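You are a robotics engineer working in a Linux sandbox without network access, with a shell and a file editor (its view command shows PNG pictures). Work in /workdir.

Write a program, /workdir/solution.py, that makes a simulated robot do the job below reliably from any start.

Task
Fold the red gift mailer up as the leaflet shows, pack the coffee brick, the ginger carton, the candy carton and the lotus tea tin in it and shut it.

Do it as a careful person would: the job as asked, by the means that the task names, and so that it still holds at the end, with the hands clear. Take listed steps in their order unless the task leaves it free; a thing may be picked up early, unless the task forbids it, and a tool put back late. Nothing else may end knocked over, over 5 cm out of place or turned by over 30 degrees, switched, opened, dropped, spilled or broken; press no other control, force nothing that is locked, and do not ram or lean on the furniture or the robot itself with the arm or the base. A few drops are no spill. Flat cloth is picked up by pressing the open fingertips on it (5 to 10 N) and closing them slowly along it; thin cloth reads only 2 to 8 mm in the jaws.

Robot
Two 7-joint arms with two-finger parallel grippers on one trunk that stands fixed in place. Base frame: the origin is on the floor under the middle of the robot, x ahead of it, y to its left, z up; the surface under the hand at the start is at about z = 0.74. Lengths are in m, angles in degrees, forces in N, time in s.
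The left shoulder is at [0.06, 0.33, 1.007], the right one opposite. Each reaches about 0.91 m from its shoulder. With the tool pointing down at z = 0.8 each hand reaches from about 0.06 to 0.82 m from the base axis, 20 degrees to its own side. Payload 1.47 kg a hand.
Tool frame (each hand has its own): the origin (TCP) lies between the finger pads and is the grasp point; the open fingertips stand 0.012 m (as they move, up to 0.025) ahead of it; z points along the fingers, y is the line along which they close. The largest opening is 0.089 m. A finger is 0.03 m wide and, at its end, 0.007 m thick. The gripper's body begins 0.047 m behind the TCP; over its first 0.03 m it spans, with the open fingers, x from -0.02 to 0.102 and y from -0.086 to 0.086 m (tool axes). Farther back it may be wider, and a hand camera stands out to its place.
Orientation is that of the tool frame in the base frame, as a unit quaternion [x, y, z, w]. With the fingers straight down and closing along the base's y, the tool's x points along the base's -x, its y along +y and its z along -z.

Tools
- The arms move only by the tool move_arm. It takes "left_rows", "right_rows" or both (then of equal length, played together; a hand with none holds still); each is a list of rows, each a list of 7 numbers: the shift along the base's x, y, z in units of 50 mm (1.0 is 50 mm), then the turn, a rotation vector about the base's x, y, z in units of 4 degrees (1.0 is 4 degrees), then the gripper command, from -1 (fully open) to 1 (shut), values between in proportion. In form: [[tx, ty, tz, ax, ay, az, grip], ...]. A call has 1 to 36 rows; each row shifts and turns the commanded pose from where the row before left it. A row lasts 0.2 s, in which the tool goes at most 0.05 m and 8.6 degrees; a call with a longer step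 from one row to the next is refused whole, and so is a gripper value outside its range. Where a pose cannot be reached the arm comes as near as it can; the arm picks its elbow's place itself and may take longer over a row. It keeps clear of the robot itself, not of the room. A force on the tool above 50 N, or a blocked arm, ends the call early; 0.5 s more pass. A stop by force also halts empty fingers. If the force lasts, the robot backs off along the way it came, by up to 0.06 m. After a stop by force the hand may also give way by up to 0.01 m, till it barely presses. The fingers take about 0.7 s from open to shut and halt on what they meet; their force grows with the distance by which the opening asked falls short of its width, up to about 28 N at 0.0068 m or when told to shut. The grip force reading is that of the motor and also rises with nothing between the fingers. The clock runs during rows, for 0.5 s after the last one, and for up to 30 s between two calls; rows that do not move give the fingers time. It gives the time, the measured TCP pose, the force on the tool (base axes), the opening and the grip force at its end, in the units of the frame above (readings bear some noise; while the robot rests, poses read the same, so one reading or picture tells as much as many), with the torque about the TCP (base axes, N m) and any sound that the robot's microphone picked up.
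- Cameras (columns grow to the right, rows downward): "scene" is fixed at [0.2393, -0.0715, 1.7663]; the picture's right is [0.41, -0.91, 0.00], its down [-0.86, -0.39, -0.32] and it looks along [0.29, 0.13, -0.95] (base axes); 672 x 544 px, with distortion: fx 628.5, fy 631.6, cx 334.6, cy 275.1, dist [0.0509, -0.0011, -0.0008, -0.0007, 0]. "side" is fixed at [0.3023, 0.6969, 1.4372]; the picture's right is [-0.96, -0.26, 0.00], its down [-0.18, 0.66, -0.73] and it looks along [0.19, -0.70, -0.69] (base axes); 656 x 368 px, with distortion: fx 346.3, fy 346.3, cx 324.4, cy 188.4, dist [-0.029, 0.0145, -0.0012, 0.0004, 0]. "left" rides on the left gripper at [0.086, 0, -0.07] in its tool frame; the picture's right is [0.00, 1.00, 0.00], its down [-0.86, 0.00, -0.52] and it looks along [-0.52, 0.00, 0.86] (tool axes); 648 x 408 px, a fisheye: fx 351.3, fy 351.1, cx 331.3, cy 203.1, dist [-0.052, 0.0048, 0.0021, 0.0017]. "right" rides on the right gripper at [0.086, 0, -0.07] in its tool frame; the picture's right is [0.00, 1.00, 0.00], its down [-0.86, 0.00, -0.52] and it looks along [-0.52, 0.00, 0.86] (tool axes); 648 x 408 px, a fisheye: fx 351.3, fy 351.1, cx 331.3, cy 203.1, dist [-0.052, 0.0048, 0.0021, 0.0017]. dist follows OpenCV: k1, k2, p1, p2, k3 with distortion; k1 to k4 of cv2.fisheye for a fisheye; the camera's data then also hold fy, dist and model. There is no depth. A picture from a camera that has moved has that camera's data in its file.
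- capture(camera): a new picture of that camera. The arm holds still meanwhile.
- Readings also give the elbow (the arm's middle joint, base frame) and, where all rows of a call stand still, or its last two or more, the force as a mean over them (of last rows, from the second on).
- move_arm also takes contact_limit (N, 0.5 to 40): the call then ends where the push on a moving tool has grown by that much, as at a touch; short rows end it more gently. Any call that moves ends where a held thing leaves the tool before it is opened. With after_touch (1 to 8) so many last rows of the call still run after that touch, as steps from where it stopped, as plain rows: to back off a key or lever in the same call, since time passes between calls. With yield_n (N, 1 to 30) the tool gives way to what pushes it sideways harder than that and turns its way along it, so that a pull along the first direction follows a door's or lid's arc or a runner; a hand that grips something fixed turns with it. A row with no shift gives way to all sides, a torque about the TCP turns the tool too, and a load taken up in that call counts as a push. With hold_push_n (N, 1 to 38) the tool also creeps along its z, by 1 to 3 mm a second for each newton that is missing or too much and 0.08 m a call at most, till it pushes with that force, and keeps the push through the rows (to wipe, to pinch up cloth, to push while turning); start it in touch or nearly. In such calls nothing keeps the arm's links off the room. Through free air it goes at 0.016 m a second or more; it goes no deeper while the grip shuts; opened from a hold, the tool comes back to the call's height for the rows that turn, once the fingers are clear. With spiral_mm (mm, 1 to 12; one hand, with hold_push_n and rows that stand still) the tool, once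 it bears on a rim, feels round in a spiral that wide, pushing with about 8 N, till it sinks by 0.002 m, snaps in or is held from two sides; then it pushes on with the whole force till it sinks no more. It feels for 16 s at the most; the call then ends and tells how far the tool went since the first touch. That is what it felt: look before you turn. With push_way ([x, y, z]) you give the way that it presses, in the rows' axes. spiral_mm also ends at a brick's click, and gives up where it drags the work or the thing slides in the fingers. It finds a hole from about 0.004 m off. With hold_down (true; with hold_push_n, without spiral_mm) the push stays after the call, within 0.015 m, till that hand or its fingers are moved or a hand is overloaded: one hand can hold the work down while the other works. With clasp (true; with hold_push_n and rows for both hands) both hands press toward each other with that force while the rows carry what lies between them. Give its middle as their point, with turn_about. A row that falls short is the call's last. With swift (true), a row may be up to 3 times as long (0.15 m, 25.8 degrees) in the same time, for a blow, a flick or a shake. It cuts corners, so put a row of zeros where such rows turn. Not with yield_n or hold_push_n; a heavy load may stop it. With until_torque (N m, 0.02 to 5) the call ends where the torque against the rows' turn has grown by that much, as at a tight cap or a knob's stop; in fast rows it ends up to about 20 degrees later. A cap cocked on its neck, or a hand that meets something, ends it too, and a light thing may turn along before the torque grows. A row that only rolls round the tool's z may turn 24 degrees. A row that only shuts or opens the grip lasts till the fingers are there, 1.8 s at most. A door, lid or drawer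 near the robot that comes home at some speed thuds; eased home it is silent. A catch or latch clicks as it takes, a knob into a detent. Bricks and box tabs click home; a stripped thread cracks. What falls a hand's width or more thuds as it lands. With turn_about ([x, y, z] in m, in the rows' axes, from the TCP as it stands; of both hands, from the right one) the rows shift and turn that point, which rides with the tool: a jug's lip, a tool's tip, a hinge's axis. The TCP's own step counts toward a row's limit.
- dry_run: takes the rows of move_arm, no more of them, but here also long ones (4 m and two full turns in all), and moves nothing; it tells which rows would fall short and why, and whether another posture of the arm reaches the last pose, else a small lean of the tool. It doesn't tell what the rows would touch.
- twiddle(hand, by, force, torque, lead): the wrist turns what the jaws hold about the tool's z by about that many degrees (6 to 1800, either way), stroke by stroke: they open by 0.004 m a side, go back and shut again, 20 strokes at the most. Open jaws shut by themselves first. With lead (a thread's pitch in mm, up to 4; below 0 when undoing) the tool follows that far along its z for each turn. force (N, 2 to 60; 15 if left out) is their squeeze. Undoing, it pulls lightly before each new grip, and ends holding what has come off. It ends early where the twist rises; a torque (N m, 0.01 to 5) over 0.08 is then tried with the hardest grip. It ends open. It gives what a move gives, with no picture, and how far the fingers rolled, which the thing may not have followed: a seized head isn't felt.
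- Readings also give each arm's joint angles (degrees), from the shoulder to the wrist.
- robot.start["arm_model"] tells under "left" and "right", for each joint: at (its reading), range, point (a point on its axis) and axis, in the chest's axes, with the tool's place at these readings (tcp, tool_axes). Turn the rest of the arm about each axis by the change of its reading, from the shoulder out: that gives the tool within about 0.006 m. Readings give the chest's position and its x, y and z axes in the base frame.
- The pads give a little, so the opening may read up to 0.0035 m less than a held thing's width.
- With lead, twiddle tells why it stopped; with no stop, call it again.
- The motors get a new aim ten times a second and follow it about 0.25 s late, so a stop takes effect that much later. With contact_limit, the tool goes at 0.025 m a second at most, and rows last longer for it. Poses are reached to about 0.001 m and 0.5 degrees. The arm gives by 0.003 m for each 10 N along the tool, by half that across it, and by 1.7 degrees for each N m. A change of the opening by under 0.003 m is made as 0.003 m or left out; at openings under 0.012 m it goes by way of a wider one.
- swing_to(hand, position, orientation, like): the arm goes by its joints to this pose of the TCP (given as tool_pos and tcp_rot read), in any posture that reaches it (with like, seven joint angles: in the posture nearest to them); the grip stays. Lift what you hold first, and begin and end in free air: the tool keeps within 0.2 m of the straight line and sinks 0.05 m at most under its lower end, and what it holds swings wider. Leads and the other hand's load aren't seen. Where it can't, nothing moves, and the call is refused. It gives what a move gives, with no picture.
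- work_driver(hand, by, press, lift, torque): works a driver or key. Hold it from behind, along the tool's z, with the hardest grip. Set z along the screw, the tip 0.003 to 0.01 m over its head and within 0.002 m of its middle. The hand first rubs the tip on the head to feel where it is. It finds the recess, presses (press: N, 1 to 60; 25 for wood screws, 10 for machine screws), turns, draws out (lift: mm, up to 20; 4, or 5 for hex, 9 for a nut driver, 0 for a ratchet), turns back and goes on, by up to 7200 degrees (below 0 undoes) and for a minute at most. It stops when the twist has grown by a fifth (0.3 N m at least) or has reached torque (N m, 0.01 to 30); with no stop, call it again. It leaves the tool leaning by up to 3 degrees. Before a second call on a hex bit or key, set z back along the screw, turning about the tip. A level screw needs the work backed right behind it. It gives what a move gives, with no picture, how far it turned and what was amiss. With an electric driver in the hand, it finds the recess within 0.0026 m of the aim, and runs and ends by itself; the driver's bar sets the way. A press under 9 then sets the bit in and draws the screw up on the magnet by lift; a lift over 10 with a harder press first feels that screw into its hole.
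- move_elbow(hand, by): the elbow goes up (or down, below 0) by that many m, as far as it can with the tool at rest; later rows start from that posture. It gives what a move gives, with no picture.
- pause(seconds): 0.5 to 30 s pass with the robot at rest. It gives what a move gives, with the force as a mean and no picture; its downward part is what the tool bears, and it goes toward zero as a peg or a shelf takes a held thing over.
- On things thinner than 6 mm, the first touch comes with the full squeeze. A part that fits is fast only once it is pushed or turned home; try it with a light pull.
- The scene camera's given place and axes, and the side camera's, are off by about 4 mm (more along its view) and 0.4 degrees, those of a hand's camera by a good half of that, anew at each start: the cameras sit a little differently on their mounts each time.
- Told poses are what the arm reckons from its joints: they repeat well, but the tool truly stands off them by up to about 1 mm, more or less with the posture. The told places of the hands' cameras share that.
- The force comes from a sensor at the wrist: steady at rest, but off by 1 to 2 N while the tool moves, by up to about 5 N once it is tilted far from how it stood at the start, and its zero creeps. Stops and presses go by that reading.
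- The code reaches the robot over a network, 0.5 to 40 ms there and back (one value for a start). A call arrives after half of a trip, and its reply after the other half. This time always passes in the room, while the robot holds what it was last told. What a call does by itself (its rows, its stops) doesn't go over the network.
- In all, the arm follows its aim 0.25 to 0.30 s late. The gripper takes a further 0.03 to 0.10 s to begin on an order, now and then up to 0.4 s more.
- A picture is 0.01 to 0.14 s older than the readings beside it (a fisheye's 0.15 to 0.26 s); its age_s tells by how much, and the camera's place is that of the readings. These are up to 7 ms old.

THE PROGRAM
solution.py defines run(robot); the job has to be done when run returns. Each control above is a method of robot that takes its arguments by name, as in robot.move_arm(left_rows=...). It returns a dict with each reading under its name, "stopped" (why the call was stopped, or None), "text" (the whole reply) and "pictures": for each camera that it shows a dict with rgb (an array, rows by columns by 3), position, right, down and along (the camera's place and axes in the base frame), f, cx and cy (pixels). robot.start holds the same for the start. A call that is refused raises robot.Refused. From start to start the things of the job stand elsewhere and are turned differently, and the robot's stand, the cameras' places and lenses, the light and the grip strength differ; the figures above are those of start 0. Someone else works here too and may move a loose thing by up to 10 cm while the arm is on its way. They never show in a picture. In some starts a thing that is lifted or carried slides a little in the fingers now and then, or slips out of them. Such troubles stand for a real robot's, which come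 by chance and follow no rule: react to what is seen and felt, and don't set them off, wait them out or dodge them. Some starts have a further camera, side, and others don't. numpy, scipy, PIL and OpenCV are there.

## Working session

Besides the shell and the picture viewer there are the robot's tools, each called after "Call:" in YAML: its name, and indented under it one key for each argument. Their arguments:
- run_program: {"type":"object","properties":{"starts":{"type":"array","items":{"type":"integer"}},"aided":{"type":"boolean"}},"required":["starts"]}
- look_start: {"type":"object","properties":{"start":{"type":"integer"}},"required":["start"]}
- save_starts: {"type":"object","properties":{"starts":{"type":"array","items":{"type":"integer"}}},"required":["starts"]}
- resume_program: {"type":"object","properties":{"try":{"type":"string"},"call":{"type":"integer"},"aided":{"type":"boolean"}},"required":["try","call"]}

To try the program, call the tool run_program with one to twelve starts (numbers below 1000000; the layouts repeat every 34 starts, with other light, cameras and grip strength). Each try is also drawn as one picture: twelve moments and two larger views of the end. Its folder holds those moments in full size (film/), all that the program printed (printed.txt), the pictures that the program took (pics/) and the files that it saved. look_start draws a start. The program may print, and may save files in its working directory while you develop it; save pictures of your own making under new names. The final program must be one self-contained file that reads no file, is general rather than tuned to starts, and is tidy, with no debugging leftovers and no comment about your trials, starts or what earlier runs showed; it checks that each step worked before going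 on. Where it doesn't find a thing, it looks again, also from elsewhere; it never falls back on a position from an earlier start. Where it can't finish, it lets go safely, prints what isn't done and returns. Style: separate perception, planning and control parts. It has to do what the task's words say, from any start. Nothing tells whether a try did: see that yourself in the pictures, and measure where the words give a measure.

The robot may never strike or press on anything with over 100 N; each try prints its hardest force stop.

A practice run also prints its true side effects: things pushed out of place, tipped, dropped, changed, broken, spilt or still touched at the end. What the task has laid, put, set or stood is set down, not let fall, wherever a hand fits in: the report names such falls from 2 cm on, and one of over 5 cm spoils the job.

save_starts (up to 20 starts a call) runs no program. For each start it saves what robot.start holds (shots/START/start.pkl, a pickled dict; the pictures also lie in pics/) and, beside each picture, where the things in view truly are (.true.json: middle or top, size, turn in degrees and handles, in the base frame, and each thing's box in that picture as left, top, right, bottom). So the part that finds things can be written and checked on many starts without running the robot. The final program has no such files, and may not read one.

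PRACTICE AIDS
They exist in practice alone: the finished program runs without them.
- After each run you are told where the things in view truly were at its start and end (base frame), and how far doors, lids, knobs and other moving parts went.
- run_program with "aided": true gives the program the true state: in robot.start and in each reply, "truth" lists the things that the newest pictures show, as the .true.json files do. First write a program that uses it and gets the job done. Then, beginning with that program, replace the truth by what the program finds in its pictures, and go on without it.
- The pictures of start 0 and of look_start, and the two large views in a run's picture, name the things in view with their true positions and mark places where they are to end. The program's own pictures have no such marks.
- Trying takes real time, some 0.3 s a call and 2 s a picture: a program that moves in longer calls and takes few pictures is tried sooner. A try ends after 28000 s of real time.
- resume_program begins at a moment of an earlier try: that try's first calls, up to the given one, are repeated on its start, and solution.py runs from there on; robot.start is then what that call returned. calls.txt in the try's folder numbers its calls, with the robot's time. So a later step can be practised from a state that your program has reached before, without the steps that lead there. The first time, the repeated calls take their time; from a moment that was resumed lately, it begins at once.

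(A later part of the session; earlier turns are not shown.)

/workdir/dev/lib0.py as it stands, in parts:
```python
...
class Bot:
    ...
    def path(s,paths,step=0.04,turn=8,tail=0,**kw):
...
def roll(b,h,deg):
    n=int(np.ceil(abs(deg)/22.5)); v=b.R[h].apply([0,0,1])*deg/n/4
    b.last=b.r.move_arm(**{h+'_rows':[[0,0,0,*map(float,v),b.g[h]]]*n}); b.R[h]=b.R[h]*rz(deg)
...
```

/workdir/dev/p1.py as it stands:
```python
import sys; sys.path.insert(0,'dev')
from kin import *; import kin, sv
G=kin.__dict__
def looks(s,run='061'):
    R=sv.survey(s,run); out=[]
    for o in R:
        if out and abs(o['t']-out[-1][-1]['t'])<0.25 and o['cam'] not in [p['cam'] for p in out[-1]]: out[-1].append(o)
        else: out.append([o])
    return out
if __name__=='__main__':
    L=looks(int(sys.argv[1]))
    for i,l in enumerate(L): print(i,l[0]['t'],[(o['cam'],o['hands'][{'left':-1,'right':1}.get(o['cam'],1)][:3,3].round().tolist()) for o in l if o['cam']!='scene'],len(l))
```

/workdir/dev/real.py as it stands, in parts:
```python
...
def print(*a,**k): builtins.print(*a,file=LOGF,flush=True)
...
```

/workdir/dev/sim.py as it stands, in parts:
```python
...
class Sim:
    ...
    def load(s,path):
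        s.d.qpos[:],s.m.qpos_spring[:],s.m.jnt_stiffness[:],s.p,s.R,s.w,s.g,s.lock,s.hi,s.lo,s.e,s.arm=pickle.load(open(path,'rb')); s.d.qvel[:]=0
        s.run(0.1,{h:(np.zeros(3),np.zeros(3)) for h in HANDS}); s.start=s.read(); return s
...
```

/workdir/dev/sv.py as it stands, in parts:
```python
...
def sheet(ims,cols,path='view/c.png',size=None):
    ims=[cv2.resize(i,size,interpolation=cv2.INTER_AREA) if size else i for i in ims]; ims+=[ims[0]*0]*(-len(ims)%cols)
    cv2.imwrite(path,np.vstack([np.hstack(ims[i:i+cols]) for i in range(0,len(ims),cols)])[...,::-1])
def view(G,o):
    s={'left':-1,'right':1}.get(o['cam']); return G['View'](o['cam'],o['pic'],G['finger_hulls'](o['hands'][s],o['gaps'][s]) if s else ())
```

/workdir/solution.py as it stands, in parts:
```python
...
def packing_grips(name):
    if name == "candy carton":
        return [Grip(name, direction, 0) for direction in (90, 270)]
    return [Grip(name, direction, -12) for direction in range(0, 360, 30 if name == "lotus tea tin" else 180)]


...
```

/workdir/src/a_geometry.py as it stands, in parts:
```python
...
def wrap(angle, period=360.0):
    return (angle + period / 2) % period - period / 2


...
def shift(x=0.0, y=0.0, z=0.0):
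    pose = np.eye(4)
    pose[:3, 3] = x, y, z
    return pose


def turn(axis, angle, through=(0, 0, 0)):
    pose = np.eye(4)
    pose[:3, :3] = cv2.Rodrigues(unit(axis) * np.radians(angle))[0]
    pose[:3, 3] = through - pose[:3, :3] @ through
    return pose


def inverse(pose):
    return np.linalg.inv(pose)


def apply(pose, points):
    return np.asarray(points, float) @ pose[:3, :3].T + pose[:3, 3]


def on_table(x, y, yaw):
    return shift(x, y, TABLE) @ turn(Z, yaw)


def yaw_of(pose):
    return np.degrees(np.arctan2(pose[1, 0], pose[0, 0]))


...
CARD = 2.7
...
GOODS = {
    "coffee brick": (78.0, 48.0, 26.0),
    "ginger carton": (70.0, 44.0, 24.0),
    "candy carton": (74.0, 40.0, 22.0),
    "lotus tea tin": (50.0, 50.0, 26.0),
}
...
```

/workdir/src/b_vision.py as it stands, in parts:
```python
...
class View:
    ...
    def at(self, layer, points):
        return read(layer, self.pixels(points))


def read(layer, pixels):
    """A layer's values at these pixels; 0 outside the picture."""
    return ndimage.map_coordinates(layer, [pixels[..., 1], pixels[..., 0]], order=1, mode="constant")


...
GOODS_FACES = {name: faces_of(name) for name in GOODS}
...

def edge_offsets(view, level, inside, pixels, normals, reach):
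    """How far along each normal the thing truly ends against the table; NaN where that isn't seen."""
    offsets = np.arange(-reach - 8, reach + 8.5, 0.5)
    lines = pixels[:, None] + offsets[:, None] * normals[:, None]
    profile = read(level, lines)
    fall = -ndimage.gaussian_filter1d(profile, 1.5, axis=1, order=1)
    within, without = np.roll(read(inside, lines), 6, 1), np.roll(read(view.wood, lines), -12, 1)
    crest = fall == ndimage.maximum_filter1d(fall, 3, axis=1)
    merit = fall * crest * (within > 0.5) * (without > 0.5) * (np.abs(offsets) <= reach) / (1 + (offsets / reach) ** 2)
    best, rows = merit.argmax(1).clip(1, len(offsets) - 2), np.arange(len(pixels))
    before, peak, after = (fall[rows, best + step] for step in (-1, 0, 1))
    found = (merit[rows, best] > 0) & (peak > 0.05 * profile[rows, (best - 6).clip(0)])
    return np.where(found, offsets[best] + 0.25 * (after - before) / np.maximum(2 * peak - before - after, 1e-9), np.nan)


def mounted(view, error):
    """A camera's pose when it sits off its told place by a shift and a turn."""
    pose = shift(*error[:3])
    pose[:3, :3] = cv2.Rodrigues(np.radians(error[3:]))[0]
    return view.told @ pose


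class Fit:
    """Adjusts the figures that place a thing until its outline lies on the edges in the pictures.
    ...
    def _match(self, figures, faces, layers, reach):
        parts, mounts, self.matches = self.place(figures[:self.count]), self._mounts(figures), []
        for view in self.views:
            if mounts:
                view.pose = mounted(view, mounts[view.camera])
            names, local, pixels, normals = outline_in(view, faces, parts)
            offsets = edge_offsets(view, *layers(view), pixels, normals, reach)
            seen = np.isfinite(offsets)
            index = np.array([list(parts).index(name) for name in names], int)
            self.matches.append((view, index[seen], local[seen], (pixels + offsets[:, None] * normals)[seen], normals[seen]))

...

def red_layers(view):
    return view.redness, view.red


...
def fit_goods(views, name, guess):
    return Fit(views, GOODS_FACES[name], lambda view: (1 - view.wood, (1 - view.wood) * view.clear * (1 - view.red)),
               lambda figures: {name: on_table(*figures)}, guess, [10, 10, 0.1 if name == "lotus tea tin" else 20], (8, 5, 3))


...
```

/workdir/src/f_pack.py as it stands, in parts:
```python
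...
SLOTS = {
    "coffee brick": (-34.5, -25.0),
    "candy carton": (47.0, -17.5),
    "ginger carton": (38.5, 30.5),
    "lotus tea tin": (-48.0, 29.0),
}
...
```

```bash
cd /workdir && python - <<'EOF'
import sys; sys.path.insert(0,'dev')
from p1 import *
L=looks(60)
ims=[]
for g,o,p,c in((20,21,22,'left'),(26,27,28,'right'),(30,31,32,'left'),(34,35,36,'right')):
    for i in (g,o,p): ims.append([x for x in L[i] if x['cam']==c][0]['pic']['rgb'])
sv.sheet(ims,3,size=(486,306))
EOF
```

```text
(no output)
```

View /workdir/view/c.png

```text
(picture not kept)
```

```bash
cd /workdir && python - <<'EOF'
s=open('src/b_vision.py').read()
s=s.replace('''def edge_offsets(view, level, inside, pixels, normals, reach):
    """How far along each normal the thing truly ends against the table; NaN where that isn't seen."""''','''def edge_offsets(level, inside, outside, pixels, normals, reach):
    """How far along each normal a thing truly ends against its ground; NaN where that isn't seen."""''')
s=s.replace("np.roll(read(view.wood, lines), -12, 1)","np.roll(read(outside, lines), -12, 1)")
s=s.replace("edge_offsets(view, *layers(view), pixels","edge_offsets(*layers(view), pixels")
s=s.replace('''def red_layers(view):
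    return view.redness, view.red
''','''def red_on_wood(view):
    return view.redness, view.red, view.wood


def goods_on_wood(view):
    return 1 - view.wood, (1 - view.wood) * (1 - view.red) * view.clear, view.wood


def goods_on_red(view):
    return 1 - view.red, (1 - view.red) * view.clear, view.red
''').replace("red_layers","red_on_wood")
s=s.replace('''    return Fit(views, GOODS_FACES[name], lambda view: (1 - view.wood, (1 - view.wood) * view.clear * (1 - view.red)),
               lambda figures: {name: on_table(*figures)}, guess, [10, 10, 0.1 if name == "lotus tea tin" else 20], (8, 5, 3))''','''    return Fit(views, GOODS_FACES[name], goods_on_wood, lambda figures: {name: on_table(*figures)},
               guess, [10, 10, 0.1 if name == "lotus tea tin" else 20], (8, 5, 3))''')
open('src/b_vision.py','w').write(s)
EOF
cat > dev/p2.py <<'EOF'
import sys,pickle; sys.path.insert(0,'dev')
from p1 import *
np.set_printoptions(precision=1,suppress=True,linewidth=200)
SD={'left':-1,'right':1}
def tplace(t,n): return shift(*(np.array(t['centre'])*1e3-(0,0,GOODS[n][2]/2)))@turn(Z,t['yaw'])
def cases(s,run='061'):
    L=looks(s,run); d=pickle.load(open(f'runs/{run}_start{s}/tray.pkl','rb')); gates=[];peeks=[]
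    for l in L:
        for o in l:
            if o['cam']=='scene': continue
            sd=SD[o['cam']]; p=o['hands'][sd][:3,3]; v=None
            if abs(abs(p[1])-270)<12 and abs(p[0]-440)<12 and p[2]<825 and o['t']>380 and 35<o['gaps'][sd]<80: gates.append(o)
            if abs(abs(p[1])-145)<15 and abs(p[2]-930)<8 and o['t']>380: peeks.append(o)
    return gates,peeks,d
def mv(o,d):
    v=sv.view(G,o); v.pose=mounted(v,d['mounts'][o['cam']]); return v
if __name__=='__main__':
  for s in map(int,sys.argv[1:]):
    gates,peeks,d=cases(s)
    for o in gates:
        sd=SD[o['cam']]; hand=o['hands'][sd]; n=min((n for n in GOODS if n in o['truth']),key=lambda n:np.linalg.norm(np.array(o['truth'][n]['centre'])*1e3-hand[:3,3]))
        grip=packing_grips(n)[0]; v=mv(o,d)
        def place(f): return {n:hand@shift(*f[:3])@turn(Y,f[3])@inverse(grip.pose)}
        fit=Fit([v],GOODS_FACES[n],goods_on_wood,place,np.zeros(4),[5,1.5,1.5,4],(24,12,6,3))
        e=hand@inverse(grip.pose); tr=apply(inverse(e),np.array(o['truth'][n]['centre'])*1e3)-(0,0,GOODS[n][2]/2)
        got=apply(inverse(e)@place(fit.values)[n],(0,0,GOODS[n][2]/2))-(0,0,GOODS[n][2]/2)
        print(s,n[:6],o['cam'][0],'true',tr,o['truth'][n]['tilt'],'got',got,'err',got-tr,'pitch %.1f'%fit.values[3],'n',fit.support,'%.2f'%fit.share,fit.doubt)
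EOF
python dev/p2.py 46 49 50 52 57 58 60 61 63 66
```

```text
46 coffee l true [ 0.3 -1.6 -0.8] 0 got [-0.  -0.2 -0.2] err [-0.3  1.4  0.6] pitch -0.1 n 10 0.62 [1.  1.2 1.4 3.8]
46 candy  r true [0.2 0.4 0.2] 0 got [-0.9 -0.7 -0.5] err [-1.2 -1.1 -0.8] pitch -0.3 n 22 1.00 [0.5 0.2 0.7 1. ]
46 ginger l true [-0.5 -1.1 -0.2] 0 got [-0.1 -0.2 -0.5] err [ 0.4  0.9 -0.3] pitch 1.6 n 14 0.78 [0.8 1.2 1.3 2.1]
46 lotus  r true [-0.1  0.1  0.3] 0 got [-0.3 -0.2 -0.1] err [-0.2 -0.3 -0.4] pitch -0.0 n 12 0.86 [0.7 0.4 1.1 1.8]
49 coffee l true [0.3 3.9 0. ] 0 got [-0.1  3.2  0.9] err [-0.4 -0.8  0.9] pitch -0.0 n 14 1.00 [1.1 0.9 1.4 3.7]
49 candy  r true [-0.8  0.2  0. ] 0 got [-0.5 -0.  -0.7] err [ 0.3 -0.2 -0.7] pitch -0.8 n 18 0.86 [0.6 0.3 0.8 1.3]
49 ginger l true [-0.1  2.6 -0.6] 0 got [0.1 1.4 0.2] err [ 0.3 -1.2  0.8] pitch 1.0 n 13 0.87 [1.  0.9 1.3 3.1]
49 lotus  r true [-0.5 -0.  -0.8] 0 got [-0.1 -0.9 -0.6] err [ 0.4 -0.9  0.2] pitch 1.3 n 16 0.84 [0.7 0.5 1.2 1.9]
50 coffee l true [ 0.8  2.  -0.5] 0 got [0.2 1.7 0.4] err [-0.7 -0.4  0.9] pitch -0.2 n 8 0.50 [1.1 1.1 1.4 3.7]
50 candy  r true [ 0.2  0.3 -0.1] 0 got [-0.6 -0.2 -0.7] err [-0.8 -0.5 -0.6] pitch -0.4 n 17 0.77 [0.6 0.4 1.  1.5]
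50 ginger l true [ 0.6 -0.  -0.7] 0 got [ 0.2 -1.  -0.6] err [-0.4 -1.   0.1] pitch 1.3 n 15 0.94 [1.  0.8 1.3 2.9]
50 lotus  r true [-0.2 -1.  -0.3] 0 got [ 0.1 -0.4 -0.6] err [ 0.3  0.6 -0.3] pitch 0.4 n 14 0.88 [0.7 0.5 1.2 2. ]
52 coffee l true [-0.  -0.5 -0.3] 0 got [-0.7  0.4 -0.2] err [-0.7  0.9  0.2] pitch -0.6 n 14 0.93 [1.  0.5 1.2 3.3]
52 candy  r true [ 1.6 -0.2  0.3] 0 got [-0.4 -0.1 -0.6] err [-2.1  0.1 -1. ] pitch -0.8 n 21 0.95 [0.6 0.3 0.7 1.1]
52 ginger l true [ 0.  -1.  -1.3] 0 got [-0.4 -1.  -0.3] err [-0.5  0.   1. ] pitch 1.3 n 14 0.88 [0.7 0.7 1.3 2. ]
52 lotus  r true [ 0.5  0.1 -0.1] 0 got [ 0.2  0.5 -0.2] err [-0.3  0.4 -0. ] pitch -0.3 n 13 0.87 [0.7 0.4 1.1 1.9]
57 coffee l true [-0.5  0.6  0.5] 0 got [-0.2  0.  -0.6] err [ 0.3 -0.5 -1.1] pitch 5.2 n 26 0.87 [0.8 0.8 1.2 1.4]
57 candy  r true [ 1.6 -0.7 -0.3] 0 got [ 0.3 -0.  -0.9] err [-1.2  0.6 -0.6] pitch -0.3 n 21 0.88 [0.6 0.3 0.8 1.2]
57 ginger l true [-0.1 -1.3  0.1] 0 got [-0.4 -1.1 -0.4] err [-0.3  0.2 -0.5] pitch 1.9 n 27 0.90 [0.7 0.7 1.3 1.7]
57 lotus  r true [ 0.7 -0.5 -0.7] 0 got [ 0.6 -0.3 -0.3] err [-0.1  0.2  0.4] pitch 0.1 n 14 0.82 [0.7 0.5 1.2 1.9]
58 coffee l true [ 0.2 -0.5  0.4] 0 got [-0.6  1.7 -0.1] err [-0.8  2.2 -0.4] pitch 1.7 n 19 0.95 [0.6 0.4 0.7 1.6]
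58 candy  r true [-1.1  1.3  0.1] 0 got [ 0.1 -0.1 -0.6] err [ 1.2 -1.5 -0.8] pitch 0.7 n 12 0.55 [0.7 0.7 1.2 1.8]
58 ginger l true [ 0.  -1.3 -0.4] 1 got [-0.4  0.3 -0.6] err [-0.4  1.6 -0.2] pitch 0.1 n 19 1.00 [0.6 0.5 0.8 1.5]
58 lotus  r true [ 0.7  0.2 -1. ] 0 got [ 0.1  0.1 -0.3] err [-0.6 -0.1  0.7] pitch 1.1 n 11 0.73 [0.9 0.7 1.3 2.1]
60 coffee l true [ 0.3 -0.7 -0. ] 0 got [ 0.  -0.1 -0.6] err [-0.2  0.6 -0.6] pitch 4.4 n 19 0.86 [0.8 0.8 1.3 1.8]
60 candy  r true [-0.2  0.6  0. ] 0 got [-0.8 -0.4 -0.5] err [-0.6 -0.9 -0.5] pitch -1.7 n 16 0.84 [1.4 0.3 1.2 2.7]
60 ginger l true [-0.1 -1.4  0.1] 0 got [-0.2  0.1 -0.6] err [-0.1  1.4 -0.7] pitch 0.6 n 20 1.00 [0.6 0.5 0.9 1.5]
60 lotus  r true [-0.2 -0.6 -0.6] 0 got [-0.1  0.2 -0.1] err [0.  0.8 0.5] pitch 0.1 n 13 0.81 [0.7 0.4 1.1 1.9]
61 candy  r true [ 0.9 -0.1 -0.5] 0 got [-0.3 -0.4 -0.8] err [-1.2 -0.3 -0.4] pitch -0.5 n 14 0.64 [0.6 0.5 1.  1.4]
61 ginger l true [ 0.4 -1.8 -0.6] 0 got [-0.7 -0.3  0.2] err [-1.1  1.5  0.8] pitch 0.6 n 16 0.89 [0.7 0.7 1.3 2. ]
61 lotus  r true [ 0.2  0.  -0.5] 0 got [-0.4  1.   0.1] err [-0.5  1.   0.6] pitch 0.1 n 11 0.79 [0.7 0.6 1.3 2. ]
63 coffee l true [ 1.1 -0.6  0.4] 1 got [-0.8  1.5 -0.5] err [-1.9  2.1 -0.9] pitch 3.2 n 22 1.00 [0.5 0.4 0.7 1.2]
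63 candy  r true [ 3.8 -0.2  0.1] 0 got [ 0.4 -0.9 -0.1] err [-3.4 -0.7 -0.3] pitch 0.6 n 16 0.73 [0.6 0.4 1.2 1.7]
63 ginger l true [ 0.4 -1.1  0.9] 0 got [-1.   0.5  0.5] err [-1.4  1.6 -0.4] pitch -0.5 n 23 1.00 [0.5 0.4 0.8 1.3]
63 lotus  r true [-0.4 -2.7 -0.2] 0 got [-1.  -0.3 -0.2] err [-0.7  2.4  0.1] pitch -0.3 n 14 0.88 [0.7 0.4 1.2 2. ]
66 coffee l true [ 0.4 -1.8 -0.2] 0 got [-0.3 -0.3 -0.5] err [-0.7  1.5 -0.3] pitch 4.1 n 18 0.86 [0.7 0.9 1.3 1.7]
66 candy  r true [ 1.  -0.6  0.4] 0 got [-0.5  0.1 -0.7] err [-1.5  0.7 -1.2] pitch -0.7 n 18 0.90 [0.8 0.3 0.9 1.5]
66 ginger l true [ 0.  -2.4  0.2] 0 got [-0.6 -1.  -0.3] err [-0.6  1.4 -0.5] pitch 1.8 n 24 0.89 [0.6 0.7 1.2 1.7]
66 lotus  r true [ 0.  -1.1 -0.3] 0 got [ 0.2  0.1 -0.4] err [ 0.2  1.1 -0. ] pitch 0.5 n 14 0.82 [0.7 0.4 1.1 1.9]
```

```bash
cd /workdir && cat > dev/p3.py <<'EOF'
import sys; sys.path.insert(0,'dev')
from p2 import *
rng=np.random.default_rng(0); ims=[]
for s in map(int,sys.argv[1:]):
    gates,peeks,d=cases(s)
    for o in peeks:
        v=mv(o,d); m=o['truth']['red gift mailer']; box=on_table(m['centre'][0]*1e3,m['centre'][1]*1e3,m['yaw']); row=[]
        for n in SLOTS:
            if n not in o['truth']: continue
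            T=inverse(box)@tplace(o['truth'][n],n)
            if np.hypot(*T[:2,3])>120: continue
            g=np.array([*SLOTS[n],0])+rng.normal(0,1,3)*(3,3,3)
            fit=Fit([v],GOODS_FACES[n],goods_on_red,lambda f:{n:box@shift(f[0],f[1],CARD)@turn(Z,f[2])},g,[10,10,.1 if 'tin' in n else 20],(8,5,3))
            sp=apply(box@shift(*fit.values[:2],CARD)@turn(Z,fit.values[2]),GOODS_FACES[n][-1].spots)
            row.append('%s %s n%d %.2f L%.2f R%.2f'%(n[:3],fit.values-(*T[:2,3],0 if 'tin' in n else wrap(yaw_of(T),180)),fit.support,fit.share,v.at(v.like[n],sp).mean(),v.at(v.red,sp).mean()))
        print(s,o['cam'][0],' | '.join(row))
    ims+=[v.lens['rgb'][:230,150:500],(np.dstack([v.red,v.like['coffee brick'],v.like['lotus tea tin']])*255).astype(np.uint8)[:230,150:500]]
sv.sheet(ims,4)
EOF
python dev/p3.py 46 49 50 52 57 58 61 66
```

```text
46 l cof [ 2.7 -2.2 -0.5] n23 0.82 L0.81 R0.00
46 r cof [ 0.5  0.2 -0.2] n23 0.92 L0.85 R0.00 | can [-0.2  0.6 -1.1] n27 0.69 L0.92 R0.00
46 l cof [ 2.5 -0.4  0. ] n25 0.96 L0.90 R0.00 | can [-0.3 -1.8 -0.5] n22 0.92 L0.98 R0.00 | gin [0.  0.8 0.2] n30 0.88 L0.97 R0.00
46 r cof [ 0.7 -1.   0.3] n17 0.77 L0.88 R0.00 | can [ 0.1 -1.2  0.9] n26 0.90 L0.97 R0.00 | gin [-1.1  2.   0.4] n30 0.88 L1.00 R0.00 | lot [-1.9 -1.2  0.7] n25 0.83 L0.98 R0.00
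49 l cof [ 0.7 -0.3 -0.1] n39 0.78 L0.90 R0.00
49 r cof [ 0.2 -0.7  0.2] n31 0.86 L0.97 R0.00 | can [-1.   0.6 -1.3] n26 0.68 L1.00 R0.00
49 l cof [ 1.7 -0.5 -0. ] n41 1.00 L0.91 R0.00 | can [ 0.6 -1.7 -0.2] n21 0.88 L0.97 R0.00 | gin [0.3 1.9 0.4] n25 0.71 L0.94 R0.00
49 r cof [ 0.6 -0.2 -0.1] n23 0.92 L0.98 R0.00 | can [-1.4 -1.5  0.5] n23 0.85 L0.98 R0.00 | gin [-2.   1.9 -0.3] n30 0.88 L1.00 R0.00 | lot [-2.4  0.9 -2. ] n20 0.62 L0.94 R0.00
50 l cof [ 0.4 -4.3  6.9] n21 0.64 L0.95 R0.05
50 r cof [0.8 0.2 0.5] n27 0.90 L1.00 R0.00 | can [-0.6  2.3 -0.6] n25 0.78 L0.88 R0.00
50 l cof [ 2.1 -0.9  0.4] n28 0.93 L0.99 R0.00 | can [ 0.  -1.7 -0.1] n20 0.95 L0.99 R0.00 | gin [-1.1  0.5 -0.1] n30 1.00 L0.53 R0.00
50 r cof [ 0.5 -0.   0.2] n20 0.87 L0.98 R0.00 | can [-0.7 -1.   0.6] n24 0.89 L0.99 R0.00 | gin [-1.3  2.2  0.4] n28 0.93 L1.00 R0.00 | lot [-1.8  0.8  5.1] n21 0.78 L0.95 R0.00
52 l cof [ 0.6 -0.7  0.3] n37 0.76 L0.56 R0.00
52 r cof [ 1.2 -0.9  0.8] n25 0.89 L0.80 R0.00 | can [ 1.   0.3 -1.6] n25 0.68 L0.99 R0.00
52 l cof [ 1.5 -1.   0.3] n40 0.95 L0.50 R0.00 | can [ 1.1 -1.6  0.5] n13 0.93 L0.99 R0.00 | gin [-0.2  1.2  0.4] n24 0.75 L0.95 R0.00
52 r cof [ 0.9 -0.9  0.8] n24 0.80 L0.79 R0.00 | can [-0.7 -1.3  0.6] n23 0.82 L0.99 R0.00 | gin [-1.   0.8 -0.1] n30 0.97 L1.00 R0.00 | lot [-1.6 -0.4  3.5] n25 0.81 L0.98 R0.00
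57 l cof [ 2.7 -1.5  0.3] n28 0.88 L0.80 R0.00
57 r cof [ 0.1 -1.4  1. ] n28 0.90 L0.90 R0.00 | can [-2.   0.3 -0.1] n25 0.64 L1.00 R0.00
57 l cof [ 3.  -1.4  0.6] n26 0.93 L0.82 R0.00 | can [ 0.5 -2.3  0.4] n21 1.00 L0.95 R0.00 | gin [0.4 0.1 0.5] n30 1.00 L0.79 R0.00
57 r cof [ 0.6 -0.6  0.7] n17 0.81 L0.87 R0.00 | can [-0.9 -1.5  0.7] n24 0.89 L0.98 R0.00 | gin [-0.8  1.7  0.4] n29 0.97 L1.00 R0.00 | lot [-2.2  0.1  3.2] n22 0.76 L0.96 R0.00
58 l cof [ 0.3  0.4 -0. ] n30 0.86 L0.83 R0.00
58 r cof [-0.8 -1.5 -5. ] n24 0.65 L0.97 R0.00 | can [-2.7 -0.6  1.5] n24 0.75 L0.98 R0.00
58 l cof [1.7 0.8 0.8] n22 0.81 L0.91 R0.00 | can [ 0.1 -1.4 -0.3] n21 0.91 L1.00 R0.00 | gin [1.  2.5 0.1] n23 0.77 L0.30 R0.00
58 r cof [-1.3 -0.   1. ] n18 0.86 L0.95 R0.00 | can [-1.3 -0.9  0.4] n24 0.89 L1.00 R0.00 | gin [-3.6  3.5  0.5] n30 0.97 L1.00 R0.00 | lot [-3.5  0.3 -0.7] n24 0.75 L0.95 R0.00
61 l cof [-0.1 -0.6  0.1] n38 0.76 L0.56 R0.00
61 r cof [ 0.4 -1.6  0.5] n36 0.90 L0.87 R0.00 | can [-0.6  0.8 -0.6] n28 0.72 L1.00 R0.00
61 l cof [ 0.8 -1.7  0.2] n39 0.91 L0.54 R0.00 | can [-0.1 -1.8 -0.3] n20 0.95 L1.00 R0.00 | gin [ 1.2  0.3 -0. ] n23 0.72 L0.29 R0.00
61 r cof [ 0.9 -0.5  0.6] n30 0.88 L0.85 R0.00 | can [-0.5 -1.8  1. ] n24 0.86 L0.99 R0.00 | gin [-0.7  1.5  0. ] n30 0.94 L1.00 R0.00 | lot [-2.1 -0.5  4.1] n32 0.74 L0.94 R0.00
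66 l cof [-1.4 13.5 11.1] n7 0.64 L0.52 R0.33
66 r cof [ 2.3 -1.4 -0.2] n29 0.74 L0.95 R0.00 | can [ 0.3  0.8 -1.5] n25 0.64 L0.99 R0.00
66 l cof [ 7.9 -0.1 -0.4] n17 0.89 L0.69 R0.06 | can [-1.2 -1.3 -0.2] n15 0.94 L0.92 R0.00 | gin [-0.5  1.3 -0.5] n26 0.84 L0.73 R0.00
66 r cof [ 0.1 -0.3  0.4] n25 0.62 L0.85 R0.00 | can [-1.1 -0.9  0.6] n25 0.86 L0.98 R0.00 | gin [-0.5  1.6 -0.4] n30 0.97 L1.00 R0.00 | lot [-1.  -0.8 -3.4] n32 0.82 L0.96 R0.00
```

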